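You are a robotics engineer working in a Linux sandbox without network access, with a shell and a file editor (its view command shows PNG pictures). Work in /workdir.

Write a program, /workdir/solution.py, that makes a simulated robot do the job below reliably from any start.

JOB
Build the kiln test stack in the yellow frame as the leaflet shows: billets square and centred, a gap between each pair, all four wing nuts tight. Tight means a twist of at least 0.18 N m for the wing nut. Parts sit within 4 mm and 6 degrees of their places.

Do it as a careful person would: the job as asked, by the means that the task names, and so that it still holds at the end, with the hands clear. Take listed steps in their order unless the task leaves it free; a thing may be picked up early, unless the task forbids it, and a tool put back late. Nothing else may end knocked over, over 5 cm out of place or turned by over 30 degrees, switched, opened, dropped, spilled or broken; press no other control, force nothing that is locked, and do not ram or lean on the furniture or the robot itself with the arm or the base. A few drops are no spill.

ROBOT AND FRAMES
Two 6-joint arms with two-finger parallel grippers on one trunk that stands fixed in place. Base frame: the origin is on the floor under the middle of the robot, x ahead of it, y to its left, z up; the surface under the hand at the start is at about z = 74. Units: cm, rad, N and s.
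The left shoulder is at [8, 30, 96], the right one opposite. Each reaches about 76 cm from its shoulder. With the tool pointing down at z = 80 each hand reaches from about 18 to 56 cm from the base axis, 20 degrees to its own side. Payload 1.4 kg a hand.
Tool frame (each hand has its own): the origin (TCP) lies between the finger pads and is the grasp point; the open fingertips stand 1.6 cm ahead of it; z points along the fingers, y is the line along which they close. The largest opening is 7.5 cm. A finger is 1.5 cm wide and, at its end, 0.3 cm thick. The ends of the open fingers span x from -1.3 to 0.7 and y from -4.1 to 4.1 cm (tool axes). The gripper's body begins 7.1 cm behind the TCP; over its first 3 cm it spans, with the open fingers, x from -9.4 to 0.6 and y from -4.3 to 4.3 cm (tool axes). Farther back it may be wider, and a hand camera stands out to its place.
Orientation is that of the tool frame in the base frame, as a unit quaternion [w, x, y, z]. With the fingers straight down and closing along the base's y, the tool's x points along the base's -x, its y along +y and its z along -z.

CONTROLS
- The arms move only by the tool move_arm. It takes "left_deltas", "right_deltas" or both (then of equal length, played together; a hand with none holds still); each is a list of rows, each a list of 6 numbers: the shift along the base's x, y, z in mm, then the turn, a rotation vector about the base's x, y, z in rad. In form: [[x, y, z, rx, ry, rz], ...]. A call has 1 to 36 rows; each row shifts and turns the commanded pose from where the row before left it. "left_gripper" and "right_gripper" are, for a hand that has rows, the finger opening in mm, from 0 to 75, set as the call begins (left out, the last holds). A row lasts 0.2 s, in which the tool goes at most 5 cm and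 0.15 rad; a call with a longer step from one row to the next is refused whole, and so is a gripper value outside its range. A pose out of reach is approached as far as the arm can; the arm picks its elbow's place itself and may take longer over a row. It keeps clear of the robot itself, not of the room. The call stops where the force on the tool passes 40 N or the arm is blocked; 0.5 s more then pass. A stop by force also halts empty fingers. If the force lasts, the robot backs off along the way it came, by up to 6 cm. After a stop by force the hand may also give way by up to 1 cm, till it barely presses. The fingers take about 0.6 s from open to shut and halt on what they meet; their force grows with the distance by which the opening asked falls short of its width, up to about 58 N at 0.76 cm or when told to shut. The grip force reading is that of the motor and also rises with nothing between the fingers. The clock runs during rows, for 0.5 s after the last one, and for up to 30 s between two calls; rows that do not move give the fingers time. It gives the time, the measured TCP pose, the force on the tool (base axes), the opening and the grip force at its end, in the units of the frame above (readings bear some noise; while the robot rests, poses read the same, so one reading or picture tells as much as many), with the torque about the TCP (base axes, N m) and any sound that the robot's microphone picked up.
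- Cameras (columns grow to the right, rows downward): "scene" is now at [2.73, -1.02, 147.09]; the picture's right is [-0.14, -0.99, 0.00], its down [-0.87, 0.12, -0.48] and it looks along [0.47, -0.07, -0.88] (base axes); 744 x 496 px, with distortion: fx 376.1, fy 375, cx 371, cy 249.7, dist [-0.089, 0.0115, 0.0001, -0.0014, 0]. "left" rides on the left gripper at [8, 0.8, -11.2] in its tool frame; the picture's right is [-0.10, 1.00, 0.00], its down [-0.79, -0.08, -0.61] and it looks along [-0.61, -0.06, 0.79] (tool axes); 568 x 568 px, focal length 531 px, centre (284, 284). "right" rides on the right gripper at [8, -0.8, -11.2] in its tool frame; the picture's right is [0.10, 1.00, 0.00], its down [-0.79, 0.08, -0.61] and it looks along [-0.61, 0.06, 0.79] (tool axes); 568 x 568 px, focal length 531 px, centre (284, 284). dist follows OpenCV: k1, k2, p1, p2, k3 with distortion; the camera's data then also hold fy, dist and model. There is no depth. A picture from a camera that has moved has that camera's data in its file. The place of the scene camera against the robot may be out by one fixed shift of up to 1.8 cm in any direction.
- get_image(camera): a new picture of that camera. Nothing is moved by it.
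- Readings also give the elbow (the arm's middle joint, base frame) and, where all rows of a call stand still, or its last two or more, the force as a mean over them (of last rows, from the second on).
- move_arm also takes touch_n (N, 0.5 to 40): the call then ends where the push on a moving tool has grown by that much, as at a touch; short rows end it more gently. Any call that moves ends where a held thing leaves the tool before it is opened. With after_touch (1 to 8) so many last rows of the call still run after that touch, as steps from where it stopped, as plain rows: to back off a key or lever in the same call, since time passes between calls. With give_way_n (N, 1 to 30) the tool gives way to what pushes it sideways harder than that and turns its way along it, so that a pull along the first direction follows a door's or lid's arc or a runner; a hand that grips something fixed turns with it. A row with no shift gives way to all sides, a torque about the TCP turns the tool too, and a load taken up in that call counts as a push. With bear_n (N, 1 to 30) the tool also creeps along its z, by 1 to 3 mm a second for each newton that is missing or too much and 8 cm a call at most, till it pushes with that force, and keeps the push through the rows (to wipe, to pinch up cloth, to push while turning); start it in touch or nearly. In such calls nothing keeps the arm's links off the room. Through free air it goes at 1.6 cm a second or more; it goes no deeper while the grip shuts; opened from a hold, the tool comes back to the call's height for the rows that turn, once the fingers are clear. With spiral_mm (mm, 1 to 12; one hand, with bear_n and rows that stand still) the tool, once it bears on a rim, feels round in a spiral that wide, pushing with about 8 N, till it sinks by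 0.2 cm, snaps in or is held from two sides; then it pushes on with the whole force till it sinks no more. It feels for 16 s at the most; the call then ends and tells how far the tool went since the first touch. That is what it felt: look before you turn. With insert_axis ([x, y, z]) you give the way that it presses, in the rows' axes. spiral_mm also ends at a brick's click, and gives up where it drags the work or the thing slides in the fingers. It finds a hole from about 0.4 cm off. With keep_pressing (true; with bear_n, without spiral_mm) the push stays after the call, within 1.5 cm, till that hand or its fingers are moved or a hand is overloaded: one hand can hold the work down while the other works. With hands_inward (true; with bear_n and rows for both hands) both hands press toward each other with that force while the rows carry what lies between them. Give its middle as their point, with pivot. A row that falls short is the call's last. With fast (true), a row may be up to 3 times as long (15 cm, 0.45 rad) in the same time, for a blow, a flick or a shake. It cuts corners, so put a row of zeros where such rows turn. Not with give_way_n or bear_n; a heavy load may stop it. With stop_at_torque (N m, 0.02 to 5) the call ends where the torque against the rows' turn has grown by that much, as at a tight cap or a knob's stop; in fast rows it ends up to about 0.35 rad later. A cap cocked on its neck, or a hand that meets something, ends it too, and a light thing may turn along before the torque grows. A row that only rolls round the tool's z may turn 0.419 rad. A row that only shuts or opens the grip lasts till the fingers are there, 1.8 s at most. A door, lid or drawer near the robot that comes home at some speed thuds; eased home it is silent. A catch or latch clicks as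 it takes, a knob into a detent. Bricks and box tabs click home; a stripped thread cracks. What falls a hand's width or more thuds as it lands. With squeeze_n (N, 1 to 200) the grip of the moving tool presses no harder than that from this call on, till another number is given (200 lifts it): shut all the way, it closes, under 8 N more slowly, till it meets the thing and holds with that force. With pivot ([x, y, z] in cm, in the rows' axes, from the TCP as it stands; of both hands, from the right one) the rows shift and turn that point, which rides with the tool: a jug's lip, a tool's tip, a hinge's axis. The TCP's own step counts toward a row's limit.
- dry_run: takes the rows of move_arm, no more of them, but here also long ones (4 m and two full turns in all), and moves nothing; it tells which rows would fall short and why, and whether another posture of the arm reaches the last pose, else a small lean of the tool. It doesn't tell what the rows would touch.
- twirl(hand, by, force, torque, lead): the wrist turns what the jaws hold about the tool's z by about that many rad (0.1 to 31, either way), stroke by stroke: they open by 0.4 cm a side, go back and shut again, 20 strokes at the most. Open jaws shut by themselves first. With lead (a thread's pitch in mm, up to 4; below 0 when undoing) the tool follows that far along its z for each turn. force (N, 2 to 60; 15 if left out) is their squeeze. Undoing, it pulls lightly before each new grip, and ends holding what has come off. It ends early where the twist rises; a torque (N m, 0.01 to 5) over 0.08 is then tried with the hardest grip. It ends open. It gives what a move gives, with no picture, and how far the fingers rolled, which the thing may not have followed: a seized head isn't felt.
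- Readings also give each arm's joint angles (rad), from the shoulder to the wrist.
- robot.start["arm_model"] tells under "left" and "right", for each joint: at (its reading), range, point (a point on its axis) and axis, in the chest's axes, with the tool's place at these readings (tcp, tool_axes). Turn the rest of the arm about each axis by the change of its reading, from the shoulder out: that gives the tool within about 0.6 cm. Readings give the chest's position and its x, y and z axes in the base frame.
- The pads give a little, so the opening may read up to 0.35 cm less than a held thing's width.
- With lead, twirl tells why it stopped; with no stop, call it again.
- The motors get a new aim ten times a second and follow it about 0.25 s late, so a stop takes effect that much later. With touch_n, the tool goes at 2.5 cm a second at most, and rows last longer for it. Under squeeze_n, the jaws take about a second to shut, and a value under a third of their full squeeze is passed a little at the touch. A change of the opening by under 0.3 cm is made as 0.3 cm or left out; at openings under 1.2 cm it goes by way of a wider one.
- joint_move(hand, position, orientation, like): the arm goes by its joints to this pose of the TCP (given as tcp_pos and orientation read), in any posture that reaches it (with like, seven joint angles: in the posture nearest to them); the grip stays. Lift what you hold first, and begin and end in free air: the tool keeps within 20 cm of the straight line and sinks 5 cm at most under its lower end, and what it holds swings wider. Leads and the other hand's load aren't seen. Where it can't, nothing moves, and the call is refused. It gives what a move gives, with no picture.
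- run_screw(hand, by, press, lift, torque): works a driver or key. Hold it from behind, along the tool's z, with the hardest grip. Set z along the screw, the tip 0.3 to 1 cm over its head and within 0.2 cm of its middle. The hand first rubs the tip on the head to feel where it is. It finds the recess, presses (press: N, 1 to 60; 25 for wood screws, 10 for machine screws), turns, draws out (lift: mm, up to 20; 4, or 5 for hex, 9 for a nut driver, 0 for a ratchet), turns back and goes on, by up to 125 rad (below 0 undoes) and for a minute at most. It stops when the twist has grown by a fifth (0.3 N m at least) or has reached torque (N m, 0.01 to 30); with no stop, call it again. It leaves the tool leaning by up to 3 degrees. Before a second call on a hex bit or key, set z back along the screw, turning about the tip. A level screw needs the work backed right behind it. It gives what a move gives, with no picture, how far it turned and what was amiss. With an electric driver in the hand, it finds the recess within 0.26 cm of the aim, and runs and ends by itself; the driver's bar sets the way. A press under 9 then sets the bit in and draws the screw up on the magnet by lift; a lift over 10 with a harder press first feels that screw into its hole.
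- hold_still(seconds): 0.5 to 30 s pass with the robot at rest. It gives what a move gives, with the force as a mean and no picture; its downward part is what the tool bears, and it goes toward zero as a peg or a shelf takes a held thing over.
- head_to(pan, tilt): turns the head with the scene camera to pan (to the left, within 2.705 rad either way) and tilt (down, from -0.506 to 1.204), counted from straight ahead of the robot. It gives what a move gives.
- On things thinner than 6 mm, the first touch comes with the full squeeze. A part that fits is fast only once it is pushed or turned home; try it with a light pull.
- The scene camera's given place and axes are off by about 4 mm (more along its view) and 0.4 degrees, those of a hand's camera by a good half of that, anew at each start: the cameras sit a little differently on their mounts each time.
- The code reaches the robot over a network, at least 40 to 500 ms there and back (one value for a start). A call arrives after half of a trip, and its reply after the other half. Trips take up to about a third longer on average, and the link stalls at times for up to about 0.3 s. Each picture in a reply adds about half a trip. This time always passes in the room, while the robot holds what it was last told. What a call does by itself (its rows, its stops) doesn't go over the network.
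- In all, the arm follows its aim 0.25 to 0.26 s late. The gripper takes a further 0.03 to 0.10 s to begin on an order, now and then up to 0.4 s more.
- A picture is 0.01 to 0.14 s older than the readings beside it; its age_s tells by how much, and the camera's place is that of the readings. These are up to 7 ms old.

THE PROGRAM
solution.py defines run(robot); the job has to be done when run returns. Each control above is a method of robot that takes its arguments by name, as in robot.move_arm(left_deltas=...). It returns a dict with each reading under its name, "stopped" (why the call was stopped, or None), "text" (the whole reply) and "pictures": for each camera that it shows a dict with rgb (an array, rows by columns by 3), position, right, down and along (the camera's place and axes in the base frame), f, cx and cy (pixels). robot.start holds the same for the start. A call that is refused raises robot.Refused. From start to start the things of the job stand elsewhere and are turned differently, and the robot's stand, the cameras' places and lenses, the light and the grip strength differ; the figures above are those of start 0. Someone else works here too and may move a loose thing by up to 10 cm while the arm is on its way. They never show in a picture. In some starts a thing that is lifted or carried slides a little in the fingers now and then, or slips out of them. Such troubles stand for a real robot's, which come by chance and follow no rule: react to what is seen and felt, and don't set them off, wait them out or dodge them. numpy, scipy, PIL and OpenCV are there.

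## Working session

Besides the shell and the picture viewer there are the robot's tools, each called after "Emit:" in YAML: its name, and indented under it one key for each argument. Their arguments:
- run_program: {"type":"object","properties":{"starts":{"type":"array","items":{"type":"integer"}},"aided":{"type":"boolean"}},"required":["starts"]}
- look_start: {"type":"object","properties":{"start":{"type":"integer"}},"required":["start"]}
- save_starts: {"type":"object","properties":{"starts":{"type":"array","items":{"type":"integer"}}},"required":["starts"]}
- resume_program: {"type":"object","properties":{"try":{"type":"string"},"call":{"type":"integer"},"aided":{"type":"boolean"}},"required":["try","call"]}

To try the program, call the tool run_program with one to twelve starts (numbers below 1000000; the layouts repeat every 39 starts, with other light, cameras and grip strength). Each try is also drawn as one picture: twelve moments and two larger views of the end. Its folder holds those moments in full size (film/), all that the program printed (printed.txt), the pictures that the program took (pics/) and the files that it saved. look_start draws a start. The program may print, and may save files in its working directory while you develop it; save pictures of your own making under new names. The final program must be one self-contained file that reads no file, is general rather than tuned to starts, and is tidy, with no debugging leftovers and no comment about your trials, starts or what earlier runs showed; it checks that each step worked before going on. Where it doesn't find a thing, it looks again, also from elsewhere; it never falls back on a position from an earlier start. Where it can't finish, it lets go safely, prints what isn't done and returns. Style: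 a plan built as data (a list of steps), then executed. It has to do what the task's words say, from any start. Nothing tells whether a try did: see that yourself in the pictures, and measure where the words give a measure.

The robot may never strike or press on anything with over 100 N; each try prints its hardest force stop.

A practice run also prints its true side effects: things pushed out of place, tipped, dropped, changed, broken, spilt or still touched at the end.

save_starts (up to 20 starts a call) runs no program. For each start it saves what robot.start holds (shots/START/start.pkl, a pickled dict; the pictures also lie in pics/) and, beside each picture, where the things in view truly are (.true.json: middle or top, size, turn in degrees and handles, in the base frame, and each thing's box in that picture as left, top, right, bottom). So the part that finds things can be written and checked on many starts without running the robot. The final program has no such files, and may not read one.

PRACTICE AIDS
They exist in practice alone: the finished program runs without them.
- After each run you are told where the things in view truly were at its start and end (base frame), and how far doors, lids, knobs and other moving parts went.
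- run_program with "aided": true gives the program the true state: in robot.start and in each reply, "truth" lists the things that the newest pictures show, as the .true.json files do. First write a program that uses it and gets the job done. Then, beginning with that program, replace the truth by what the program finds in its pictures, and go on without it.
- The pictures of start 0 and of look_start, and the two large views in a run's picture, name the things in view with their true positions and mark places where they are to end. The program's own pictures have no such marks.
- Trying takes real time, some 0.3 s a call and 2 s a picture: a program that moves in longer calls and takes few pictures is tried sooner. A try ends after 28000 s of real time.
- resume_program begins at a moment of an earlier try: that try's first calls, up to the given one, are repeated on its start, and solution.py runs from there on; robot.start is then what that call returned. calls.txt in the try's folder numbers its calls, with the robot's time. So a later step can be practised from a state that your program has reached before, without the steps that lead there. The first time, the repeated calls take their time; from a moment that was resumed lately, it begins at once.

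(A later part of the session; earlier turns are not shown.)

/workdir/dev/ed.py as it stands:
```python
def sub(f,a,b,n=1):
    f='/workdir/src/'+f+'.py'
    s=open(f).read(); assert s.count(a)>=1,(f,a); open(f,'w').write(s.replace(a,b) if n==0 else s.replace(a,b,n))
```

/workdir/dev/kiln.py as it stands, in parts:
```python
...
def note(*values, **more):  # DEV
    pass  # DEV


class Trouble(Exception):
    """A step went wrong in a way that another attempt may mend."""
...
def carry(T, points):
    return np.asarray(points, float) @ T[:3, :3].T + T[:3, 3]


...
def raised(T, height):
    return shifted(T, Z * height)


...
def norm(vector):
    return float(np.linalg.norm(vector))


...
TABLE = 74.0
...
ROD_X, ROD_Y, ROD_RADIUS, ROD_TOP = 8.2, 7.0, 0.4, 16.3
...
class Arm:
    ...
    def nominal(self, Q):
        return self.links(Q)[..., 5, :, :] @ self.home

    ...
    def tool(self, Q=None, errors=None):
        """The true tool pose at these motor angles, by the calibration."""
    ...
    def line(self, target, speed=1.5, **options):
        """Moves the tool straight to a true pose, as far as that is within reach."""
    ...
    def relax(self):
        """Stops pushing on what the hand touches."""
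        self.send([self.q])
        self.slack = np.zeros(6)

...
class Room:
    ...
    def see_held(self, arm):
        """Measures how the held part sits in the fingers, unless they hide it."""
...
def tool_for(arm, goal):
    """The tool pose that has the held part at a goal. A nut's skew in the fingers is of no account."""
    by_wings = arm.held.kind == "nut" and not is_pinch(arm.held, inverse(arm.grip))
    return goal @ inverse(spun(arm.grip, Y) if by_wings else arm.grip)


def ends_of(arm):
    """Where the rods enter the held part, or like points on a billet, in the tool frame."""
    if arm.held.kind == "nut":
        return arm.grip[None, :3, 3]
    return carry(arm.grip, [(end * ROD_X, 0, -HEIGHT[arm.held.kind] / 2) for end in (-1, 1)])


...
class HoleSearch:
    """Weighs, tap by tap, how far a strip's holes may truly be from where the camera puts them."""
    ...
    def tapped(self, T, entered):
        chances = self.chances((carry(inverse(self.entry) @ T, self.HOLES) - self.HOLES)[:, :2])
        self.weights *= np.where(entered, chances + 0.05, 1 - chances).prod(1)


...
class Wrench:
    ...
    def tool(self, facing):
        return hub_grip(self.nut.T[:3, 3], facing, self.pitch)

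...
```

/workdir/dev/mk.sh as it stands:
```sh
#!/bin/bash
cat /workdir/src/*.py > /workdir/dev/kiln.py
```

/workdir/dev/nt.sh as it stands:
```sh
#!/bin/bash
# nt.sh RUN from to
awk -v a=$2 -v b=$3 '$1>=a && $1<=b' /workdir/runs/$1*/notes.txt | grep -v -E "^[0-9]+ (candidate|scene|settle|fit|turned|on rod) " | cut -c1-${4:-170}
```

```bash
cd /workdir; rm -rf src_bak7; cp -r src src_bak7; cd dev; cat > /tmp/e.py <<'E'
import sys; sys.path.insert(0,'/workdir/dev')
from ed import sub
sub('e_arm','''            line = np.vstack([np.linspace(a, b, 10) for a, b in zip([start + slack] + aims, aims)]) - self.q
            self.slack = line[np.linalg.norm(line, axis=1).argmin()] * ("row's line" in self.reply["text"])
''','''            line = np.vstack([np.linspace(a, b, 10) for a, b in zip([start + slack] + aims, aims)])
            apart = np.linalg.norm((self.nominal(line) - self.nominal(self.q))[:, :3, 3], axis=1)
            self.slack = (line[apart.argmin()] - self.q) * ("row's line" in self.reply["text"])
''')
sub('h_parts','''def find_rods(room, arm, entry):
    """Taps the held strip on the rods' tops till both have entered its holes."""
    part, search = arm.held, HoleSearch(entry, room.random)
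''','''def heights_over_rods(arm):
    return carry(arm.tool(), ends_of(arm))[:, 2] - TABLE - ROD_TOP


def find_rods(room, arm, search):
    """Taps the held strip on the rods' tops till both have entered its holes."""
    part, entry = arm.held, search.entry
''')
sub('h_parts','''        heights = carry(arm.tool(), ends_of(arm))[:, 2] - TABLE - ROD_TOP
        note("heights"''','''        heights = heights_over_rods(arm)
        note("heights"''')
sub('h_parts','''    find_rods(room, arm, raised(goal, rise - 1.2))
    for _ in range(6):
        arm.line(''','''    search = HoleSearch(raised(goal, rise - 1.2), room.random)
    find_rods(room, arm, search)
    for _ in range(6):
        entered = part.T
        arm.line(''')
sub('h_parts','''        arm.relax()
        room.see_held(arm)
    raise Trouble("the %s sticks on the rods" % part.kind)''','''        arm.relax()
        room.see_held(arm)
        heights = heights_over_rods(arm)
        note("hung", heights)
        if heights.max() > -2.5:        # caught at a rod's tip
            search.tapped(entered, heights < heights.max() - 0.3)
            arm.line(raised(tool_for(arm, search.entry), 0.6))
            find_rods(room, arm, search)
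    raise Trouble("the %s sticks on the rods" % part.kind)''')
E
python /tmp/e.py; grep -n "find_rods\|HoleSearch" ../src/*.py; bash mk.sh; cat ../src/j_nuts.py
```

```text
../src/h_parts.py:194:class HoleSearch:
../src/h_parts.py:238:def find_rods(room, arm, search):
../src/h_parts.py:263:    search = HoleSearch(raised(goal, rise - 1.2), room.random)
../src/h_parts.py:264:    find_rods(room, arm, search)
../src/h_parts.py:278:            find_rods(room, arm, search)
# ---------------------------------------------------------------- taking up the wing nuts

WING_END = np.array([0, 0, 1.57])       # midway between the flat ends of the wings
PINCH = np.array([0.0, 0, 1.0])         # where the pads hold those ends, tool frame
NUT_OPENING = 5.2
LEANS = np.array([-0.45, -0.3, -0.15, 0, 0.15, 0.3, 0.45, 0.6, 0.78])    # of a hand at the table
RESTS = ((0, 0), (np.pi / 2, 0), (np.pi / 2, 0.3), (np.pi / 2, -0.3), (2.0, 0))    # tip and roll of a nut at rest
LEAD_IN = 0.8                           # how far a nut slides down its rod before the thread begins


def resting(x, y, yaw, tip=0.0, roll=0.0, level=TABLE):
    """A nut on a level surface, tipped about the line of its wings and rolled about its bore."""
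    T = flat(x, y, level, yaw) @ pose(R=turn(X * tip) @ turn(Z * roll))
    return raised(T, level - lowest_of(T, NUT_CORNERS))


def hub_of(nut):
    return carry(nut.T, Z)


def spot_nut(view, place, radius, others, level=TABLE, needed=0.66):
    """The nut that best explains the edges near a place on a level surface, or None."""
    line = np.arange(-radius, radius + 0.01, 0.17)
    shifts = np.stack(np.meshgrid(line, line), -1).reshape(-1, 2)
    shifts = shifts[np.linalg.norm(shifts, axis=1) < radius]
    shifts = np.c_[shifts, np.zeros(len(shifts))]
    middle = np.r_[place[:2], level + 1.0]
    free, below = (clearance((middle + shifts - down * Z)[:, None], np.zeros(1), others) for down in (0, 1))
    shifts = shifts[(free > 0.5) & (below < 1.2)]
    moves = (view.project(middle + shifts) - view.project(middle))[:, None]
    guesses = []
    for tip, roll in RESTS if len(shifts) else ():
        found = []
        for yaw in np.arange(0, 2 * np.pi if tip else np.pi, np.pi / 16):
            nut = Thing("nut", resting(*place[:2], yaw, tip, roll, level))
            nut.T[:2, 3] -= nut.T[:2, 2]
            edges = Edges(view, nut, [], 6)
            if len(edges.points) > 15:
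                scores = edges.agreement(2, moves).mean(1)
                nut.T = shifted(nut.T, shifts[scores.argmax()])
                found.append((scores.max(), nut))
        guesses += sorted(found, key=lambda guess: -guess[0])[:3]
    best = 0.38, None
    for _, nut in guesses:
        ray = unit(nut.T[:3, 3] - view.T[:3, 3])
        doubt = spread((0.25, 0.25, 0.2), (0, 0, 0.15)) + rocking(nut) + moving(0.3 * ray / ray[2])
        fit = Fit([view], [nut], {nut: doubt}, others, spacing=3).search(2).refine()
        edges = Edges(view, nut, others, 3)
        score = edges.agreement(1).sum() / max(len(edges.points), 110)
        ray = nut.T[:3, 3] - view.T[:3, 3]
        nut.T = shifted(nut.T, ray * (level - lowest_of(nut.T, NUT_CORNERS)) / ray[2])
        if score > best[0] and fit.support()[0] > needed and not overlaps(nut, others):
            best = score, nut
            nut.support = fit.support()  # DEV
    nut = best[1]  # DEV
    note("nut", best[0], *((nut.support, nut.T[:3, 3], np.degrees(yaw_of(nut.T)), np.degrees(tip_of(datum(nut))), np.degrees(np.arcsin(nut.T[2, 0]))) if nut else ("none", place)), view=view, things=[nut])
    return best[1]


def vantages(room, place, distance):
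    """Arms and postures that have the hand's camera this far from a place, the best first."""
    looks = []
    for arm in room.arms:
        tools = []
        for swing, lean in itertools.product((0, -0.7, 0.7), (0, 0.3, 0.6)):
            R = turn(Z * (bearing_of(arm, pose(place)) + swing)) @ turn(-Y * lean) @ DOWN
            tools.append(pose(place - R @ (arm.mount[:3, 3] + distance * SIGHT), R))
        costs = access(room, arm, None, tools, 0.5, [7.5])[0] + 3 * np.abs(np.array(tools)[:, 2, 0])
        looks += [(cost + 0.05 * norm(place - arm.points[0]), arm, T) for cost, T in zip(costs, tools) if np.isfinite(cost)]
    return [(arm, arm.solve(T)[0]) for _, arm, T in sorted(looks, key=lambda look: look[0])]


def glance(room, nut):
    """Finds from close by how the nuts lie around one whose place is only roughly known."""
    place = nut.T[:3, 3] + Z
    for arm, q in vantages(room, place, 21)[:3]:
        room.go(arm, q, 7.5)
        view = room.look(arm)
        near = [part for part in room.loose("nut") if norm(hub_of(part) - place) < 5]
        found = []
        for radius in (2.5, 6, 6):
            seen = spot_nut(view, place, radius, room.things(*near) + found, needed=0.73 - 0.01 * room.setbacks)
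            if seen:
                found.append(seen)
            elif radius > 3:
                break
        if found:
            arm.fit(view, found, {seen: sliding(seen, 1.5, 1.5, 0.1) + rocking(seen) for seen in found}, room.things(*near))
            room.parts = [part for part in room.parts if part not in near] + found
            return
    room.dismiss(nut)


def choose_nut(room, goal):
    """The handiest loose nut for a rod, seen from close by. One that has dropped on the frame comes first."""
    def effort(nut):
        other_side = (goal[1, 3] - room.frame.T[1, 3]) * (nut.T[1, 3] - room.frame.T[1, 3]) < 0
        return other_side + 0.01 * norm(nut.T[:3, 3] - goal[:3, 3]) + room.variety() - 2 * (hub_of(nut)[2] > TABLE + 1.4)

    while room.loose("nut"):
        nut = min(room.loose("nut"), key=effort)
        if nut.shape is not NUT_ANY_WAY:
            return nut
        glance(room, nut)
    raise Trouble("no loose wing nut is in sight")


def nut_grip(pitch):
    """The tool pose, in a nut's frame, that holds it by the ends of its wings."""
    R = turn(X * pitch) @ turn(Z * np.pi / 2) @ DOWN
    return pose(WING_END - R @ PINCH, R)


def hub_grip(point, facing, pitch):
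    """The tool pose that has the fingers on both sides of a hub that stands at a point."""
    R = turn(Z * facing) @ turn(-Y * pitch) @ DOWN
    corner = point + 0.35 * Z - (0.63 - 0.8 * pitch) * heading(facing)
    return pose(corner - R @ (0.63, 0, TIP[2]), R)


def nut_picks(room, arm, nut):
    """The ways to take a nut from the table: cost, which way round, and the pitch against it."""
    options = [(way, lean - tip_of(datum(nut) @ way), lean) for way in (pose(), HALF_TURN) for lean in LEANS]
    costs = access(room, arm, nut, [datum(nut) @ way @ nut_grip(pitch) for way, pitch, _ in options], HOVER, [NUT_OPENING], 0.12)[0]
    return [(cost + lean ** 2, way, pitch) for cost, (way, pitch, lean) in zip(costs, options) if np.isfinite(cost)]


def rod_approach(room, arm, nut, goal, pitch):
    """The cost of setting a nut on its rod with a grip of this pitch, and the nut's best pose there."""
    swings = np.array([0, -0.35, 0.35, -0.7, 0.7, -1.1, 1.1])
    goals = [flat(*goal[:3, 3], bearing_of(arm, goal) + swing - np.pi / 2) for swing in swings]
    tools = [raised(T, -LEAD_IN - 0.2) @ nut_grip(pitch) for T in goals]
    costs = access(room, arm, nut, tools, 4, [NUT_OPENING], 0.15)[0] + 0.5 * np.abs(swings) + 7 * pitch ** 2
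    return costs.min(), goals[costs.argmin()]


def plan_nut(room, nut, goal):
    """The next move of a nut: to its rod, or to a spot where it stands better. None if there is none."""
    picks = {arm: nut_picks(room, arm, nut) for arm in room.arms}
    finals = {arm: [rod_approach(room, arm, nut, goal, lean) for lean in LEANS] for arm in room.arms}
    moves = []
    for arm, options in picks.items():
        for cost, way, pitch in options if is_upright(nut) else ():
            final, end = finals[arm][np.abs(LEANS - pitch).argmin()]
            moves.append(Move(cost + final, arm, nut, way @ nut_grip(pitch), NUT_OPENING, end @ way))
    direct = cheapest(moves)
    if direct and direct.cost < 2.5:
        return direct
    stand = {arm: [(finals[arm][i][0], LEANS[i]) for i in best_of(np.array([cost for cost, _ in finals[arm]]), 2)] for arm in room.arms}
    lie = {arm: [(0.0, LEANS[-1] - np.pi / 2), (0.0, LEANS[0] + np.pi / 2)] for arm in room.arms}
    return (cheapest([direct, plan_nut_relay(room, nut, picks, 0.0, stand)])
            or plan_nut_relay(room, nut, picks, np.pi / 2, lie) or plan_pinch(room, nut))


def nut_spots(room, nut):
    """Free places on the table for a nut, as x, y and yaw."""
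    x, y, _ = nut.T[:3, 3]
    spots = np.vstack([room.random.normal((x, y, 0), (2, 2, 9), (40, 3)), room.random.uniform((25, y - 40, -4), (55, y + 40, 4), (160, 3))])
    places = np.c_[spots[:, :2], np.full(len(spots), TABLE + 1)]
    return spots[(clearance(places[:, None], np.ones(1), room.things(nut), False) > 2.9) & room.table.on_table(places, 4)]


def plan_pinch(room, nut):
    """A move to a handier spot with the nut held across its hub, for where its wings' ends can't be got at."""
    foot = flat(*hub_of(nut)[:2], lowest_of(nut.T, NUT_CORNERS), yaw_of(datum(nut)))
    tools = np.array([hub_grip(foot[:3, 3], yaw_of(foot) + way, lean) for way in (0, np.pi) for lean in LEANS])
    shifts = np.array([flat(x, y, TABLE, yaw) @ inverse(foot) for x, y, yaw in nut_spots(room, nut)])
    moves = []
    for arm in room.arms if len(shifts) else ():
        costs, openings = access(room, arm, nut, tools, HOVER, [4.0, 3.2])
        costs += np.tile(LEANS, 2) ** 2
        for i in best_of(costs, 2):
            ends = shifts @ tools[i]
            total = costs[i] + access(room, arm, nut, ends, HOVER, [NUT_OPENING], 0.1)[0]
            total += 0.2 * np.abs(np.linalg.norm(ends[:, :2, 3] - arm.points[0, :2], axis=1) - 42)
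            total += 0.03 * np.linalg.norm(ends[:, :3, 3] - foot[:3, 3], axis=1)
            moves.append(Move(total.min(), arm, nut, inverse(datum(nut)) @ tools[i], openings[i], shifts[total.argmin()] @ nut.T))
    return cheapest(moves)


def plan_nut_relay(room, nut, picks, tip, onward_grips):
    """The best move to a spot where the nut rests with this tip and can be taken with one of some grips."""
    spots = nut_spots(room, nut)
    rests = np.array([resting(*spot, tip) for spot in spots]).reshape(-1, 4, 4)
    onward = np.full(len(spots), np.inf)
    for arm, way in itertools.product(room.arms, (pose(), HALF_TURN)):
        for cost, pitch in onward_grips[arm] if len(spots) else ():
            if abs(pitch + tip_of(rests[0] @ way)) < 0.8:
                onward = np.minimum(onward, cost + access(room, arm, nut, rests @ way @ nut_grip(pitch), HOVER, [NUT_OPENING], 0.2)[0])
    onward += 2.5 + 0.02 * np.linalg.norm(spots[:, :2] - nut.T[:2, 3], axis=1)
    moves = []
    for arm, options in picks.items():
        for cost, way, pitch in sorted(options, key=lambda option: option[0]):
            rest = min((tip, -tip), key=lambda angle: abs(pitch + angle))
            release = np.clip(pitch + rest, -0.5, 0.88) - pitch
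            chosen = best_of(onward, 40)
            if abs(release - rest) < 0.36 and len(chosen) and sum(move.arm is arm for move in moves) < 4:
                goals = np.array([resting(*spot + (0, 0, np.pi * (rest < 0)), release) for spot in spots[chosen]])
                total = onward[chosen] + access(room, arm, nut, goals @ nut_grip(pitch), HOVER, [NUT_OPENING], 0.1)[0]
                total += cost + 5 * (release - rest) ** 2
                moves.append(Move(total.min(), arm, nut, way @ nut_grip(pitch), NUT_OPENING, goals[total.argmin()] @ way))
    return cheapest(moves)


def set_down(room, arm, goal):
    """Puts the held nut on the table. Let go with a small tip, it settles."""
    nut = arm.held
    room.go(arm, arm.solve(raised(tool_for(arm, goal), 2.5))[0])
    room.see_held(arm)
    arm.line(raised(tool_for(arm, goal), -0.15), 1.0)
    note("set down", twist_between(goal, nut.T), arm.force)
    let_go(arm, flat(*hub_of(nut)[:2], TABLE), HOVER)
    seen = spot_nut(room.look(arm), nut.T[:3, 3], 2.0, room.things(nut))
    if seen:
        nut.T = seen.T
    else:
        nut.shape = NUT_ANY_WAY


def set_on_rod(room, arm, goal):
    """Lowers the held nut over the top of its rod, feeling for the bore.

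    The camera is least sure of the nut's distance and tends to overrate it, so the aims lie along its line of sight."""
    nut = arm.held
    room.go(arm, arm.solve(raised(tool_for(arm, goal), 2.5))[0])
    sight = unit(goal[:3, 3] - arm.camera(arm.solve(tool_for(arm, goal), arm.q)[0])[:3, 3])
    for beyond in (0.27, 0.35, 0.15, 0.5):
        hover_over(room, arm, shifted(goal, beyond * sight), 3)
        dip(arm, nut.T[2, 3] - goal[2, 3] + LEAD_IN + 0.4)
        note("dipped", twist_between(goal, nut.T), arm.force)
        if nut.T[2, 3] > goal[2, 3] - 0.6:
            arm.feel_in(-Z)
            note("felt", twist_between(goal, nut.T), arm.force, arm.reply["stopped"])
        arm.relax()
        room.see_held(arm)
        offset = nut.T[:3, 3] - goal[:3, 3]
        if offset[2] < -0.6 and norm((offset - 0.3 * sight)[:2]) < 0.4:
            nut.placed = True
            return let_go(arm, flat(*goal[:2, 3], goal[2, 3] - LEAD_IN, yaw_of(nut.T)), 2.5)
        arm.line(raised(arm.tool(), 0.8 - offset[2]))
    raise Trouble("the wing nut doesn't go over its rod")


def bring_nut(room, kind, goal):
    """Brings a wing nut to the top of a rod, standing it up first if it lies on its side."""
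    if room.placed_at(kind, goal):
        return room.placed_at(kind, goal)
    nut = None
    for _ in range(7):
        if not nut or nut.shape is NUT_ANY_WAY:
            nut = choose_nut(room, goal)
        move = plan_nut(room, nut, goal)
        if not move:
            room.dismiss(nut)
            raise Trouble("the wing nut can't be taken as it lies")
        note("nut move", move.arm.side, move.cost, nut.T[:3, 3], is_upright(nut), tip_of(move.grip @ inverse(nut_grip(0))), move.goal[:3, 3], tip_of(move.goal))
        pick(room, move)
        if not lies_low(move.goal):
            set_on_rod(room, move.arm, move.goal)
            return nut
        set_down(room, move.arm, move.goal)
    raise Trouble("the wing nut can't be brought to its rod")
```

```bash
cd /workdir; cat src/k_turning.py src/i_nearer.py
```

```text
# ---------------------------------------------------------------- turning the wing nuts

THREAD_PITCH = 0.125
BAR_TOP = TABLE + 14.8
WIDE = 6.4          # the opening with which the fingers go back round the wings
TIGHT = 0.45        # N m; well over the job's 0.18, as the joints' friction shows in the reading
LAG = 0.5           # how far the wings may lag behind a grip on the hub
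STROKES = ((np.pi, 0.13, 0), (np.pi / 2, LAG, 3), (np.pi / 2, 0.26, 7), (np.pi / 2, 0.13, 10))     # turn, room beyond it, cost
CLUTCH = 36         # N; a squeeze that lets the hub slip once the nut is tight


def see_on_rod(room, arm, nut):
    """Measures how a nut's wings stand. Its height is kept from the count of turns unless that is far out."""
    view, counted = arm.look(), nut.T
    moves = np.stack(np.meshgrid(*[np.arange(-24, 25, 2)] * 2), -1).reshape(-1, 1, 2)
    scores = {}
    for yaw in np.arange(0, np.pi, np.pi / 24):
        edges = Edges(view, Thing("nut", flat(*counted[:3, 3], yaw)), room.things(nut), 5)
        scores[yaw] = edges.agreement(1, moves).sum(1).max() / max(len(edges.points), 60)
    nut.T = flat(*counted[:3, 3], max(scores, key=scores.get))
    found = arm.fit(view, [nut, *room.landmarks()], {nut: spread((0.03, 0.03, 0.2), (0.005, 0.005, 0.06))}, room.things(), 0.55)
    note("on rod", found, max(scores.values()), nut.T[:3, 3] - (*counted[:2, 3], BAR_TOP), np.degrees(yaw_of(nut.T)), "expected", counted[2, 3] - BAR_TOP, np.degrees(yaw_of(counted)) % 180, view=view, things=[nut, *room.landmarks()])
    height = nut.T[2, 3] if abs(nut.T[2, 3] - counted[2, 3]) > 0.25 else counted[2, 3]
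    nut.T = flat(*counted[:2, 3], height, yaw_of(nut.T)) if found else counted
    return found


class Wrench:
    """One arm that turns a nut clockwise, in strokes of a half or a quarter turn that all end at one facing.

    The fingers hold the hub with the wings between them, or else the ends of the wings."""

    def __init__(self, cost, arm, nut, pitch, end, stroke, spare):
        self.cost, self.arm, self.nut, self.pitch = cost, arm, nut, pitch
        self.end, self.stroke, self.spare = end, stroke, spare

    def tool(self, facing):
        return hub_grip(self.nut.T[:3, 3], facing, self.pitch)

    def facing(self):
        return self.end + wrapped(facing_of(self.arm.tool()) - self.end - 1) + 1

    def swing(self, facing, speed, **options):
        here = self.facing()
        facings = np.linspace(here, facing, int(abs(facing - here) / speed) + 2)[1:]
        return self.arm.follow(self.arm.solve([self.tool(facing) for facing in facings])[0], **options)

    def approach(self, room):
        for share in (0.6, 0.2, 0.9):
            room.go(self.arm, self.arm.solve(raised(self.tool(self.end + share * self.stroke), 2.8))[0], WIDE)
            if see_on_rod(room, self.arm, self.nut):
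                return check(self.arm.line(self.tool(self.facing())), "the fingers met something")
        if self.nut.T[2, 3] > BAR_TOP + 0.6:
            room.forget(self.nut)
        raise Trouble("the wing nut doesn't show on its rod")

    def go_back(self, room):
        """Opens and swings to where the fingers are square to the wings, with the longest way to go.

        A grip on the hub leaves the wings some play, so a grip on their ends needs a look first."""
        if self.stroke < np.pi and not self.by_ends():
            self.arm.set_fingers(WIDE)
            see_on_rod(room, self.arm, self.nut)
        latest = self.end + self.stroke + (LAG if self.stroke < np.pi else self.spare)
        start = min(latest - (latest - yaw_of(self.nut.T)) % self.stroke, self.end + self.stroke + self.spare)
        check(self.swing(start, 0.135, opening=WIDE, wait=int(self.arm.opening < NUT_OPENING)), "the fingers caught on the wing nut")
        self.arm.settle(self.tool(start), 0.2, tries=2)

    def by_ends(self):
        return self.arm.opening > 3.3

    def turn_to(self, facing, speed, squeeze=200):
        """Turns the nut with the fingers shut on it."""
        before, wait = self.facing(), int(self.arm.opening > NUT_OPENING)
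        done = self.swing(facing, speed, opening=0, squeeze_n=squeeze, touching=True, wait=wait)
        x, y, z = self.nut.T[:3, 3]
        self.nut.T = flat(x, y, z - THREAD_PITCH * (before - self.facing()) / (2 * np.pi), self.facing() + self.by_ends() * np.pi / 2)
        note("turned", np.degrees(before - self.facing()), twist_between(self.tool(facing), self.arm.tool()), self.arm.opening, self.arm.force, "M", self.twist(), "h", z - BAR_TOP, self.arm.reply["time"], "stop" * (not done))
        check(done or "left the tool" in self.arm.reply["text"], "the hand was stopped on the wing nut")

    def check_grip(self):
        check(1.1 < self.arm.opening < 1.9 or self.by_ends(), "the fingers don't sit square on the wing nut")

    def twist(self):
        lever = (self.arm.tool()[:3, 3] - self.nut.T[:3, 3]) / 100
        return self.arm.torque[2] + np.cross(lever, self.arm.force)[2]

    def tightens(self):
        """Makes one stroke in steps, and tells whether the nut got tight.

        A light grip on the hub gives way before the thread can be harmed. The wings' ends are
        held hard and turned in short steps, so that they never slip out of the fingers."""
        self.turn_to(self.facing() - 0.02, 0.05)
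        self.check_grip()
        by_ends, twists = self.by_ends(), [self.twist()]
        while self.facing() > self.end + 0.05:
            step = (0.12 if max(twists) < 0.25 else 0.075) if by_ends else (0.28 if twists[-1] < 0.17 else 0.14)
            self.turn_to(max(self.end, self.facing() - step), 0.1, 200 if by_ends else CLUTCH)
            twists.append(self.twist())
            giving_way = not by_ends and self.arm.opening > 1.72
            if min(twists[-2:]) > TIGHT or giving_way and max(twists[-2:]) > TIGHT:
                return True
            self.check_grip()
        return False

    def leave(self):
        self.arm.relax()
        self.arm.set_fingers(WIDE)
        self.arm.line(raised(self.arm.tool(), 2.8), 2.5)


def plan_wrench(room, nut):
    wrenches = []
    step = np.pi / 24
    others = room.things(nut, room.frame)
    for arm, pitch in itertools.product(room.arms, (0, 0.15, 0.3, 0.45, 0.6, 0.7, 0.8, 0.87)):
        facings = bearing_of(arm, nut.T) + step * np.arange(-15, 16)
        Q, reached = arm.solve([[raised(hub_grip(nut.T[:3, 3], facing, pitch), up) for up in (BAR_TOP - nut.T[2, 3], 3)] for facing in facings])
        usable = reached.all(1) & (Q[:, 0, 2] > STRAIGHT_ELBOW - 0.08)
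        if usable.any():
            usable[usable] = arm_clearance(arm, Q[usable, 0], others, WIDE) > -0.1
        costs = np.where(usable, tightness(arm, Q).max(1), np.inf) + 4 * pitch + 0.5 * arm.is_parked() + room.variety()
        for stroke, spare, extra in STROKES:
            count = round((stroke + spare) / step) + 1
            for first in range(len(facings) - count + 1):
                cost = costs[first:first + count].max() + 0.02 * abs(first + count // 2 - 15) + extra
                wrenches.append(Wrench(cost, arm, nut, pitch, facings[first] + step / 2, stroke, spare))
    wrench = cheapest(wrenches)
    check(wrench, "no hand has room to turn the wing nut")
    note("wrench", wrench.arm.side, wrench.cost, wrench.pitch, np.degrees(wrench.end), np.degrees(wrench.stroke), wrench.spare)
    return wrench


def run_down(room, kind, goal):
    """Screws a nut down to just above the bar. Tightened alone, it would lever up the bar's other end."""
    nut = bring_nut(room, kind, goal)
    wrench = plan_wrench(room, nut)
    for _ in range(4):
        wrench.approach(room)
        while nut.T[2, 3] > BAR_TOP + 0.05:
            wrench.go_back(room)
            left = 2 * np.pi * (nut.T[2, 3] - BAR_TOP - 0.04) / THREAD_PITCH
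            wrench.turn_to(max(wrench.end, wrench.facing() - left), 0.135)
            wrench.check_grip()
            check(wrench.twist() < TIGHT or nut.T[2, 3] < BAR_TOP + 0.25, "the wing nut jams above the bar")
        wrench.leave()
        if see_on_rod(room, wrench.arm, nut) and nut.T[2, 3] < BAR_TOP + 0.05:
            return
    raise Trouble("the wing nut doesn't go down its rod")


def tighten(room, kind, goal):
    """Turns a nut on till it is seated and withstands the twist."""
    wrench = plan_wrench(room, room.placed_at(kind, goal))
    wrench.approach(room)
    for _ in range(round(7 * np.pi / wrench.stroke)):
        wrench.go_back(room)
        if wrench.tightens():
            return wrench.leave()
    raise Trouble("the wing nut doesn't get tight")


# ---------------------------------------------------------------- parts that lie badly

def table_gap(room, part, poses, margin=1.0):
    """The least gap of a part, lying at each of the poses, from other things and the table's edge."""
    local = np.array([(x, y, 0) for x in np.linspace(-1, 1, 13) for y in (-1, 0, 1)]) * part.shape.boxes[0, 1]
    points = local @ poses[..., :3, :3].swapaxes(-1, -2) + poses[..., None, :3, 3]
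    points[..., 2] = TABLE + 0.5
    gap = clearance(points, np.zeros(len(local)), room.things(part), table=False)
    return np.where(room.table.on_table(points, margin).all(-1), gap, -1.0)


def best_of(costs, count):
    order = np.argsort(costs)[:count]
    return order[np.isfinite(costs[order])]


def free_spots(room, part, gap):
    """Poses in which a part would lie on the table with a gap around it, the nearer ones first."""
    x, y, _ = part.T[:3, 3]
    z = TABLE + height_of(part) / 2
    spots = np.array([flat(*values) for values in room.random.uniform((26, -66, z, -1.6), (58, 66, z, 1.6), (8000, 4))])
    spots = spots[table_gap(room, part, spots, 2 * gap) > gap]
    return spots[np.argsort(np.linalg.norm(spots[:, :2, 3] - (x, y), axis=1) + room.random.uniform(0, 50, len(spots)))[:200]]


def plan_transfer(room, part, picks, spots, onward):
    """The best move of a part to one of some spots, each with a cost of going on from it, or None."""
    grips, grip_costs = grips_of(part)
    onward = onward + 0.03 * np.linalg.norm(spots[:, :2, 3] - part.T[:2, 3], axis=1)
    spots, onward = spots[np.isfinite(onward)], onward[np.isfinite(onward)]
    moves = []
    for arm, (costs, openings, ways) in picks.items():
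        for i in best_of(costs + grip_costs, 6 if len(spots) else 0):
            flip = HALF_TURN if ways[i] else pose()
            total = onward + costs[i] + grip_costs[i] + access(room, arm, part, spots @ grips[i], HOVER, [width_of(part) + 1.7])[0]
            moves.append(Move(total.min(), arm, part, flip @ grips[i], openings[i], spots[total.argmin()] @ flip))
    return cheapest(moves)


def plan_relay(room, part, goal, picks):
    """A move to a spot on the table from where the part can be taken to its goal, or None."""
    grips, grip_costs = grips_of(part)
    spots = free_spots(room, part, 1.2)
    onward = np.full(len(spots), np.inf)
    for arm in room.arms if len(spots) else ():
        costs = place_options(room, arm, part, goal, grips)[0] + grip_costs
        for i in best_of(np.where(np.abs(grips[:, 0, 3]) < 5, costs, np.inf), 2):
            onward = np.minimum(onward, costs[i] + access(room, arm, part, spots @ grips[i], HOVER, [width_of(part) + 1.7], 0.12)[0])
    return plan_transfer(room, part, picks, spots, onward)


def lay_flat(room, part):
    """Lays a fallen part flat on the table. One on its edge is leaned over till it drops on its face."""
    spots = free_spots(room, part, 2.8 if is_on_edge(part) else 1.2)
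    if is_on_edge(part):
        leaning = [spot @ pose(R=turn(X * room.random.choice((-0.87, 0.87)))) for spot in spots]
        spots = np.array([raised(T, TABLE + 0.25 - lowest_of(T, corners_of(part))) for T in leaning]).reshape(-1, 4, 4)
    move = plan_transfer(room, part, all_picks(room, part), spots, 0.1 * np.abs(spots[:, 0, 3] - 40))
    check(move, "the fallen %s can't be taken as it lies" % part.kind)
    note("lay flat", move.arm.side, move.cost, part.T[:3, 3], is_on_edge(part), move.grip[:3, 3], np.arccos(-move.grip[2, 2]), move.goal[:2, 3], np.degrees(yaw_of(move.goal)))
    arm = move.arm
    pick(room, move)
    if not is_on_edge(part):
        lay_down(room, arm, move.goal, 0.3)
        part.fallen = False
        return
    room.go(arm, arm.solve(raised(tool_for(arm, move.goal), 3))[0])
    arm.line(tool_for(arm, move.goal), 1.0)
    arm.held = None
    room.forget(part)
    arm.set_fingers(width_of(part) + 0.7)
    arm.line(arm.tool() @ pose(-3 * Z), 0.7)
    arm.line(raised(arm.tool(), 3))


def trailing(T, hole, paths, wheelbase):
    """Poses of a strip that is pulled by a hole along each path, its far end trailing."""
    toward = np.tile(np.sign(hole) * T[:3, 0], (len(paths), 1))
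    poses = np.tile(T, (*paths.shape[:2], 1, 1))
    for i in range(1, paths.shape[1]):
        toward = unit(paths[:, i] - paths[:, i - 1] + wheelbase * toward)
        poses[:, i, :3, 0] = np.sign(hole) * toward
        poses[:, i, :3, 1] = np.cross(Z, poses[:, i, :3, 0])
        poses[:, i, :2, 3] = (paths[:, i] - abs(hole) * toward)[:, :2]
    return poses


def stretch(arm, poses, grip):
    """How far out the wrist has to be to take a strip at these poses."""
    wrists = [poses[..., :2, :] @ (way @ grip @ (-4.4, 0, -22, 1)) for way in (pose(), HALF_TURN)]
    return np.linalg.norm(np.array(wrists) - arm.points[0, :2], axis=-1).min(0)


def poking(point, R):
    """The tool pose that has the lowest corner of the shut fingers at a point."""
    corners = FINGER_ENDS @ R.T
    lowest = corners[corners[:, 2] < corners[:, 2].min() + 0.05].mean(0)
    return pose(point - lowest, R)


class Drag:
    """How one arm pulls a strip over the table with its fingertips in a hole."""

    def __init__(self, cost, arm, part, hole, R, path):
        self.cost, self.arm, self.part, self.hole, self.R, self.path = cost, arm, part, hole, R, path

    def start(self):
        return carry(self.part.T, (self.hole, 0, HEIGHT[self.part.kind] / 2))


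def plan_drag(room, part):
    random = room.random
    grips, grip_costs = grips_of(part)
    usual = grips[np.argmin(grip_costs)]
    drags = []
    for arm, hole in itertools.product(room.arms, (-ROD_X, ROD_X)):
        start = carry(part.T, (hole, 0, HEIGHT[part.kind] / 2))
        bearing = np.arctan2(*(start - arm.points[0])[1::-1])
        leans = np.array(list(itertools.product((0, -0.3, 0.3, -0.6, 0.6), range(len(POKES)))))
        Rs = np.array([turn(Z * (bearing + swing)) @ turn(-Y * POKES[int(i)][0]) @ DOWN @ turn(Z * POKES[int(i)][1]) for swing, i in leans])
        costs = access(room, arm, part, [poking(start - 0.5 * Z, R) for R in Rs], 3.5, [0.0], 0.1)[0]
        costs += 0.4 * np.abs(leans[:, 0]) + 0.25 * leans[:, 1]
        if not np.isfinite(costs).any():
            continue
        angles = bearing + np.pi + random.uniform(-1.7, 1.7, (400, 1)) * (1, 0.6) + random.normal(0, 0.4, (400, 2)) * (0, 1)
        legs = np.dstack([np.cos(angles), np.sin(angles), 0 * angles]) * random.uniform(1.5, 16, (400, 2, 1))
        paths = start + np.cumsum(np.repeat(np.concatenate([0 * legs[:, :1], legs / 8], 1), (1, 8, 8), 1), 1)
        outcomes = np.array([trailing(part.T, hole, paths, wheelbase) for wheelbase in (12.5, 25)])
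        gaps = table_gap(room, part, outcomes)
        travel = np.linalg.norm(paths - start, axis=2)
        short = np.maximum(np.minimum(1.2, gaps[..., :1] - 0.3 + 0.1 * travel) - gaps, 0).max((0, 2))
        scores = 0.3 * np.maximum(stretch(arm, outcomes[:, :, -1], usual).mean(0), 43) + 5 * short + 0.03 * np.abs(legs).sum((1, 2))
        scores[(short > 0.6) | (travel[:, -1] < 4)] = np.inf
        for i, j in itertools.product(best_of(costs, 4), best_of(scores, 14)):
            drags.append(Drag(costs[i] + scores[j], arm, part, hole, Rs[i], paths[j] - start))
    for drag in sorted(drags, key=lambda drag: drag.cost)[:150]:
        Q, reached = drag.arm.solve([poking(drag.start() + shift - 0.3 * Z, drag.R) for shift in drag.path[::2]])
        if reached.all() and Q[:, 2].min() > STRAIGHT_ELBOW and arm_clearance(drag.arm, Q, room.things(part), 0.0).min() > 0.3:
            return drag
    return None


POKES = ((0.6, 0), (0.78, 0), (0.9, 0.8), (0.9, -0.8), (1.08, 0.95), (1.08, -0.95))      # pitch, roll


def pull_over(room, drag):
    arm, part = drag.arm, drag.part
    room.go(arm, arm.solve(poking(drag.start() + 3 * Z, drag.R))[0], 0.0)
    room.confirm(arm, part)
    start = drag.start()
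    arm.line(poking(start + 0.6 * Z, drag.R))
    arm.settle(poking(start + 0.6 * Z, drag.R), 0.12, depth=0.3, tries=4)
    arm.line(poking(start - 0.7 * Z, drag.R), 0.6, touching=True)
    note("poked", twist_between(poking(start, drag.R), arm.tool()), arm.force)
    shifts = np.vstack([np.linspace(a, b, int(norm(b - a) / 0.7) + 2)[1:] for a, b in zip(drag.path, drag.path[1:])])
    arm.slack = np.clip(arm.slack, -2 * FRICTION, 2 * FRICTION)
    arm.follow(arm.solve([poking(start + shift - 0.7 * Z, drag.R) for shift in shifts], arm.q)[0], touching=True)
    note("dragged", twist_between(poking(start + drag.path[-1], drag.R), arm.tool()), arm.force, drag.path[[8, 16], :2])
    arm.line(raised(arm.tool(), 4))
    part.T = trailing(part.T, drag.hole, (start + drag.path)[None], 18)[0, -1]
    note("expected", part.T[:2, 3], np.degrees(yaw_of(part.T)))
    room.survey()


def bring_nearer(room, picks, goal):
    """Lays one of the parts where it can be taken from, or else pulls one nearer."""
    move = cheapest([plan_relay(room, part, goal, options) for part, options in picks.items()
                     if any(np.isfinite(costs).any() for costs, _, _ in options.values())])
    if move:
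        note("relay", move.arm.side, move.cost, move.part.T[:2, 3], move.grip[:3, 3], np.arccos(-move.grip[2, 2]), move.goal[:2, 3], np.degrees(yaw_of(move.goal)))
        pick(room, move)
        lay_down(room, move.arm, move.goal, 0.3)
        return
    drag = cheapest([plan_drag(room, part) for part in picks])
    check(drag, "no part of that kind is within reach")
    note("drag", drag.arm.side, drag.cost, drag.start(), np.arccos(-drag.R[2, 2]), drag.path[[8, 16], :2])
    pull_over(room, drag)
```

```bash
cd /workdir/dev; bash nt.sh 044_start220 735 790 200; echo ------; bash nt.sh 044_start221 375 425 220
```

```text
747 CHECKPOINT 21 call 747 t 1612.20
747 STEP 22 set on a wing nut
749 nut 0.38 none [23.01 -77.56 75.00] <164>
749 nut 0.38 none [23.01 -77.56 75.00] <165>
751 nut 0.38 none [23.01 -77.56 75.00] <166>
751 nut 0.38 none [23.01 -77.56 75.00] <167>
753 nut 0.38 none [23.01 -77.56 75.00] <168>
753 nut 0.38 none [23.01 -77.56 75.00] <169>
753 TROUBLE set on a wing nut no loose wing nut is in sight
758 survey ((nut [24.70 -80.20] 0)) <170>
760 nut 0.38 none [24.74 -80.18 75.00] <171>
760 nut 0.38 none [24.74 -80.18 75.00] <172>
762 nut 0.38 none [24.74 -80.18 75.00] <173>
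762 nut 0.38 none [24.74 -80.18 75.00] <174>
764 nut 0.38 none [24.74 -80.18 75.00] <175>
764 nut 0.38 none [24.74 -80.18 75.00] <176>
764 TROUBLE set on a wing nut no loose wing nut is in sight
769 survey ((nut [47.60 20.40] 0)) <177>
771 nut 0.38 none [39.03 -19.41 87.00] <178>
771 nut 0.38 none [39.03 -19.41 87.00] <179>
773 nut 0.41 (0.67 101) [28.40 -15.27 75.46] 90.39 87.42 21.51 <180>
777 nut 0.51 (0.88 198) [47.74 20.76 74.00] 157.48 -0.00 -0.00 <181>
777 nut 0.38 none [47.60 20.36 75.00] <182>
777 nut move left 3.94 [47.74 20.75 74.00] True 0.15 [27.65 10.07 74.00] 0.00
779 found nut True [47.76 20.86 74.00] 157.45 <183>
782 closed 3.86 [0.80 0.80 3.10]
784 held nut (0.96 124) [0.01 0.00 -0.12 | 0.2 -0.1 -0.2] <184>
786 held nut (0.86 111) [0.01 0.00 -0.01 | 0.1 -0.6 -0.3] <185>
787 set down [-0.06 0.15 -0.13 | 0.2 -0.1 -0.3] [0.40 0.20 2.70]
790 nut 0.56 (0.88 204) [27.64 10.29 74.00] 171.01 0.00 0.00 <186>
790 nut move right 0.96 [27.64 10.29 74.00] True 0.15 [30.84 -26.43 90.30] 0.00
------
375 down [-0.07 -0.15 0.13 | -0.4 0.1 -0.1] [-1.20 0.30 -0.90]
378 found bar True [47.64 2.52 87.88] -0.11 <91>
378 placed bar [0.23 -0.10 -0.02] 0.01
378 CHECKPOINT 14 call 378 t 895.00
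378 STEP 15 thread on a bar
378 drag right 17.29 [61.31 -12.59 75.80] 0.90 [2.04 -11.61 -3.86 -21.62]
380 found bar True [61.37 -4.42 74.90] 88.11 <92>
384 poked [0.03 -0.05 -0.47 | 0.1 0.2 -0.0] [-0.20 -0.40 1.40]
386 dragged [-0.08 0.15 -1.46 | 0.3 0.6 -0.1] [1.70 -0.40 -1.20] [2.04 -11.61 -3.86 -21.62]
387 expected [58.92 -26.21] 78.19
393 survey ((nut [38.20 40.60] 0) (nut [44.00 -49.70] 0) (nut [31.90 39.10] 0) (nut [37.30 -48.10] 0)) <93>
393 TROUBLE thread on a bar no loose bar is in sight
397 survey ((bar [42.10 61.00] 0) (nut [44.00 -49.60] 0) (nut [38.20 40.60] 0) (nut [31.90 39.10] 0) (nut [37.30 -48.10] 0)) <94>
399 found bar False [42.14 60.99 74.90] -0.21 <95>
400 located bar False 0 (0.57 280) [41.04 61.15 78.43] [-2.16 -18.20 -0.35]
400 located bar False 0.45 (0.57 288) [41.41 61.17 78.62] [-2.13 -14.68 -0.27]
400 located bar False -0.45 (0.56 278) [41.04 61.15 78.43] [-2.16 -18.19 -0.35]
400 located bar True 0 (0.45 197) [41.58 61.28 78.68] [-22.94 -20.32 -4.17]
400 examined bar 0.57 True False [41.04 61.15 78.43] -2.18 <96>
402 found bar False [42.14 60.99 74.90] -0.21 <97>
403 located bar False 0 (0.62 456) [38.38 61.19 78.88] [-2.19 -19.25 -0.37]
403 located bar False 0.45 (0.52 437) [44.09 61.48 78.13] [0.97 -15.97 0.14]
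403 located bar False -0.45 (0.59 483) [40.78 61.22 79.57] [-2.20 -18.51 -0.36]
403 located bar True 0 (0.50 368) [41.49 61.31 79.09] [-21.68 -21.14 -4.10]
403 examined bar 0.50 True True [41.49 61.31 79.09] -21.94 <98>
403 move bar left 4.81 [42.14 60.99] [-5.99 0.00 0.95] 0.66 3.90
405 found bar False [42.14 60.99 74.90] -0.21 <99>
405 TROUBLE thread on a bar the bar isn't where it was
415 fallen bar False 0.48 0.61 96 [39.58 58.05 78.08] [2.65 -0.52 0.01]
415 fallen bar True 0.48 0.66 63 [41.98 58.35 75.03] [-10.59 1.18 0.11]
415 fallen bar False 0.47 0.77 75 [34.66 60.31 76.48] [-45.53 9.65 4.06]
415 fallen bar True 0.47 0.64 49 [35.63 61.29 75.97] [-16.83 12.64 1.88]
415 fallen bar False 0.42 0.70 84 [21.17 38.53 76.59] [-5.87 -2.57 -0.13]
415 fallen bar True 0.42 0.80 78 [20.60 37.29 76.56] [-0.50 -3.30 -0.01]
415 fallen bar False 0.38 0.78 88 [60.96 58.54 77.39] [2.86 1.71 -0.04]
415 fallen bar True 0.38 0.63 55 [63.60 59.76 75.69] [7.85 3.02 -0.21]
415 fallen bar False 0.33 0.52 60 [24.28 51.69 76.25] [0.03 -4.60 0.00]
415 fallen bar True 0.33 0.59 62 [23.97 51.56 75.44] [-24.42 6.25 1.35]
415 fallen bar False 0.32 0.28 29 [49.53 64.41 76.34] [5.69 -6.71 0.33]
415 fallen bar True 0.32 0.27 23 [48.33 64.24 76.41] [8.56 -9.28 0.70]
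415 fallen bar False 0.29 0.10 8 [72.40 73.87 75.93] [1.16 3.03 -0.03]
415 fallen bar True 0.29 0.09 6 [72.98 74.04 75.72] [1.52 3.60 -0.05]
415 fallen bar False 0.47 0.74 77 [33.37 57.40 79.83] [-46.23 11.60 4.97]
415 fallen bar True 0.47 0.70 54 [34.04 58.13 79.72] [-12.25 15.79 1.70]
415 fallen bar False 0.46 0.75 87 [34.42 56.01 80.56] [-3.52 2.99 0.09]
415 fallen bar True 0.46 0.69 79 [34.05 55.58 80.92] [-10.69 4.15 0.39]
415 fallen bar False 0.39 0.75 96 [19.93 35.59 81.32] [-3.45 -3.50 -0.11]
415 fallen bar True 0.39 0.82 81 [19.21 34.36 80.33] [-0.43 -1.50 -0.01]
415 fallen bar False 0.38 0.72 91 [61.09 56.20 80.18] [3.28 4.39 -0.13]
415 fallen bar True 0.38 0.81 88 [59.05 55.79 80.53] [10.32 1.57 -0.14]
415 fallen bar False 0.32 0.59 63 [44.43 59.89 79.93] [40.26 0.11 -0.04]
415 fallen bar True 0.32 0.70 71 [42.57 57.18 80.83] [-11.81 0.20 0.02]
415 fallen bar False 0.31 0.22 23 [46.00 60.67 80.63] [3.59 -6.23 0.20]
415 fallen bar True 0.31 0.37 34 [45.54 59.73 80.62] [-13.47 18.09 2.15]
415 fallen bar False 0.31 0.63 81 [23.58 45.91 81.62] [26.56 -9.77 2.31]
415 fallen bar True 0.31 0.76 83 [23.84 47.89 79.87] [0.04 -3.25 0.00]
415 fallen bar False 0.47 0.63 58 [31.38 53.05 85.59] [-21.29 13.90 2.63]
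415 fallen bar True 0.47 0.69 63 [33.40 54.12 84.47] [-6.80 17.58 1.05]
415 fallen bar False 0.46 0.80 100 [34.69 54.02 82.89] [3.04 0.76 -0.02]
415 fallen bar True 0.46 0.69 86 [32.33 51.60 85.73] [12.95 0.10 -0.01]
415 fallen bar False 0.40 0.20 16 [73.34 67.43 85.10] [-0.09 -0.55 -0.00]
415 fallen bar True 0.40 0.15 11 [73.03 67.33 84.79] [2.16 2.75 -0.05]
415 fallen bar False 0.37 0.80 98 [57.54 53.06 83.86] [1.67 5.13 -0.07]
415 fallen bar True 0.37 0.92 96 [55.39 51.49 85.74] [12.89 3.40 -0.38]
415 fallen bar False 0.36 0.75 79 [71.36 52.09 84.99] [20.37 -1.64 0.29]
415 fallen bar True 0.36 0.83 77 [70.68 51.84 85.27] [11.82 -1.04 0.11]
415 fallen bar False 0.32 0.59 73 [40.28 51.98 86.89] [-18.94 -0.36 -0.06]
415 fallen bar True 0.32 0.69 72 [43.52 53.63 85.01] [-7.71 1.77 0.12]
415 fallen bar False 0.32 0.73 103 [20.03 37.19 85.46] [23.85 -3.30 0.70]
415 fallen bar True 0.32 0.78 97 [19.62 36.57 86.40] [19.37 -7.29 1.25]
415 survey ((bar [55.40 51.50] 3) (nut [44.00 -49.70] 0) (nut [38.20 40.60] 0) (nut [31.90 39.10] 0) (nut [37.30 -48.10] 0)) <100>
417 located bar False 0 (0.53 253) [54.21 55.82 85.12] [25.10 -7.58 1.69]
417 located bar False 0.45 (0.49 216) [53.91 55.83 83.72] [-2.73 -12.20 -0.29]
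417 located bar False -0.45 (0.39 157) [47.76 53.59 88.88] [-175.42 -0.54 -16.22]
417 located bar True 0 (0.56 225) [54.17 56.32 84.46] [1.33 -2.41 0.03]
417 examined bar 0.00 True False [54.21 55.82 85.12] 25.14 <101>
419 located bar False 0 (0.37 275) [52.03 55.38 86.00] [25.67 -13.39 3.07]
419 located bar False 0.45 (0.31 225) [52.53 56.05 84.94] [20.00 -13.53 2.40]
419 located bar False -0.45 (0.31 245) [53.47 55.10 87.28] [66.29 -15.01 9.90]
419 located bar True 0 (0.31 207) [52.75 55.16 86.39] [-1.14 -16.02 -0.16]
419 examined bar 0.00 True False [52.03 55.38 86.00] 25.79 <102>
421 fallen bar False 0.63 0.82 256 [67.12 59.10 76.87] [35.19 -3.66 1.16]
421 fallen bar True 0.63 0.70 229 [66.76 58.91 77.67] [-26.66 1.74 0.41]
421 fallen bar False 0.51 0.71 258 [53.51 60.63 74.76] [35.19 0.27 -0.08]
421 fallen bar True 0.51 0.55 242 [50.58 58.92 77.66] [-0.55 0.83 0.00]
421 fallen bar False 0.49 0.25 88 [53.10 65.55 75.51] [-11.97 13.91 1.47]
421 fallen bar True 0.49 0.18 50 [55.52 67.15 73.88] [-7.20 12.28 0.78]
421 fallen bar False 0.38 0.63 177 [68.83 62.30 77.52] [41.30 6.09 -2.30]
421 fallen bar True 0.38 0.44 91 [70.43 63.43 76.72] [-10.72 0.20 0.02]
421 fallen bar False 0.29 0.34 76 [65.99 63.79 75.57] [6.26 16.37 -0.90]
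421 fallen bar True 0.29 0.29 70 [66.01 63.74 75.17] [3.33 15.63 -0.46]
421 fallen bar False 0.29 0.32 84 [56.79 68.02 73.85] [-23.00 12.24 2.50]
421 fallen bar True 0.29 0.23 56 [58.60 69.34 73.35] [-35.17 0.56 0.18]
421 fallen bar False 0.25 0.62 185 [56.15 61.09 77.10] [13.96 6.73 -0.82]
421 fallen bar True 0.25 0.72 179 [56.58 61.57 76.51] [3.40 10.68 -0.32]
421 fallen bar False 0.58 0.72 208 [75.66 58.37 78.35] [-20.55 11.98 2.18]
421 fallen bar True 0.58 0.84 226 [72.77 57.46 78.84] [35.84 10.03 -3.25]
421 fallen bar False 0.52 0.20 88 [50.20 61.75 79.42] [-13.03 14.87 1.71]
421 fallen bar True 0.52 0.16 45 [50.33 62.85 79.25] [13.74 11.11 -1.34]
421 fallen bar False 0.45 0.59 166 [73.69 65.76 79.47] [15.34 20.31 -2.77]
421 fallen bar True 0.45 0.46 121 [72.32 64.61 79.77] [16.83 21.54 -3.23]
421 fallen bar False 0.45 0.71 302 [54.45 59.08 77.49] [-10.84 1.27 0.12]
421 fallen bar True 0.45 0.67 274 [53.09 58.87 77.72] [-0.51 -0.28 -0.00]
421 fallen bar False 0.43 0.66 200 [70.16 60.20 79.92] [-41.31 5.96 2.25]
421 fallen bar True 0.43 0.61 166 [70.86 59.65 80.25] [-42.42 13.39 5.22]
421 fallen bar False 0.34 0.52 187 [57.73 60.06 80.13] [41.10 -0.62 0.23]
421 fallen bar True 0.34 0.67 188 [56.55 59.43 80.56] [41.17 -0.48 0.18]
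421 fallen bar False 0.32 0.67 223 [62.49 57.07 83.53] [41.11 -0.97 0.37]
421 fallen bar True 0.32 0.41 121 [69.40 59.46 81.26] [-4.86 5.27 0.22]
421 fallen bar False 0.43 0.39 114 [62.60 61.22 85.02] [-8.57 20.26 1.53]
421 fallen bar True 0.43 0.20 52 [61.75 60.81 84.68] [-20.51 12.74 2.31]
421 fallen bar False 0.43 0.49 113 [65.45 61.60 85.30] [-19.22 6.00 1.02]
421 fallen bar True 0.43 0.59 122 [66.79 61.72 84.97] [28.37 4.47 -1.13]
421 fallen bar False 0.36 0.30 71 [51.29 59.61 83.13] [-35.97 8.80 2.86]
421 fallen bar True 0.36 0.28 68 [52.60 62.57 81.50] [43.38 -2.39 0.95]
421 fallen bar False 0.36 0.58 265 [56.72 53.61 84.94] [-33.83 2.42 0.74]
421 fallen bar True 0.36 0.70 242 [59.54 53.90 83.97] [35.60 2.39 -0.77]
421 fallen bar False 0.34 0.52 189 [65.54 60.70 83.30] [16.45 18.77 -2.74]
421 fallen bar True 0.34 0.44 156 [62.57 58.54 84.34] [-15.79 22.33 3.14]
421 fallen bar False 0.30 0.63 232 [53.74 57.44 83.14] [41.29 3.99 -1.50]
421 fallen bar True 0.30 0.76 253 [49.78 54.96 84.76] [13.55 2.12 -0.25]
423 located bar False 0 (0.41 261) [61.45 61.85 76.25] [8.23 3.67 -0.26]
423 located bar False 0.45 (0.35 191) [58.12 63.34 75.12] [10.53 -5.16 0.48]
423 located bar False -0.45 (0.34 185) [61.75 62.31 76.09] [3.47 -0.36 0.01]
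423 located bar True 0 (0.38 199) [60.69 62.38 75.60] [0.55 -1.86 0.01]
423 examined bar 0.38 True True [60.69 62.38 75.60] 0.55 <103>
425 located bar False 0 (0.29 296) [63.45 61.41 79.15] [8.03 -15.72 1.11]
425 located bar False 0.45 (0.29 265) [61.62 61.07 79.55] [11.98 -29.45 3.16]
425 located bar False -0.45 (0.35 274) [61.21 63.91 76.32] [0.12 -10.70 0.01]
425 located bar True 0 (0.29 247) [61.89 61.48 79.05] [4.05 -22.20 0.80]
425 examined bar 0.35 True False [61.21 63.91 76.32] 0.12 <104>
425 searched (bar) <105>
```

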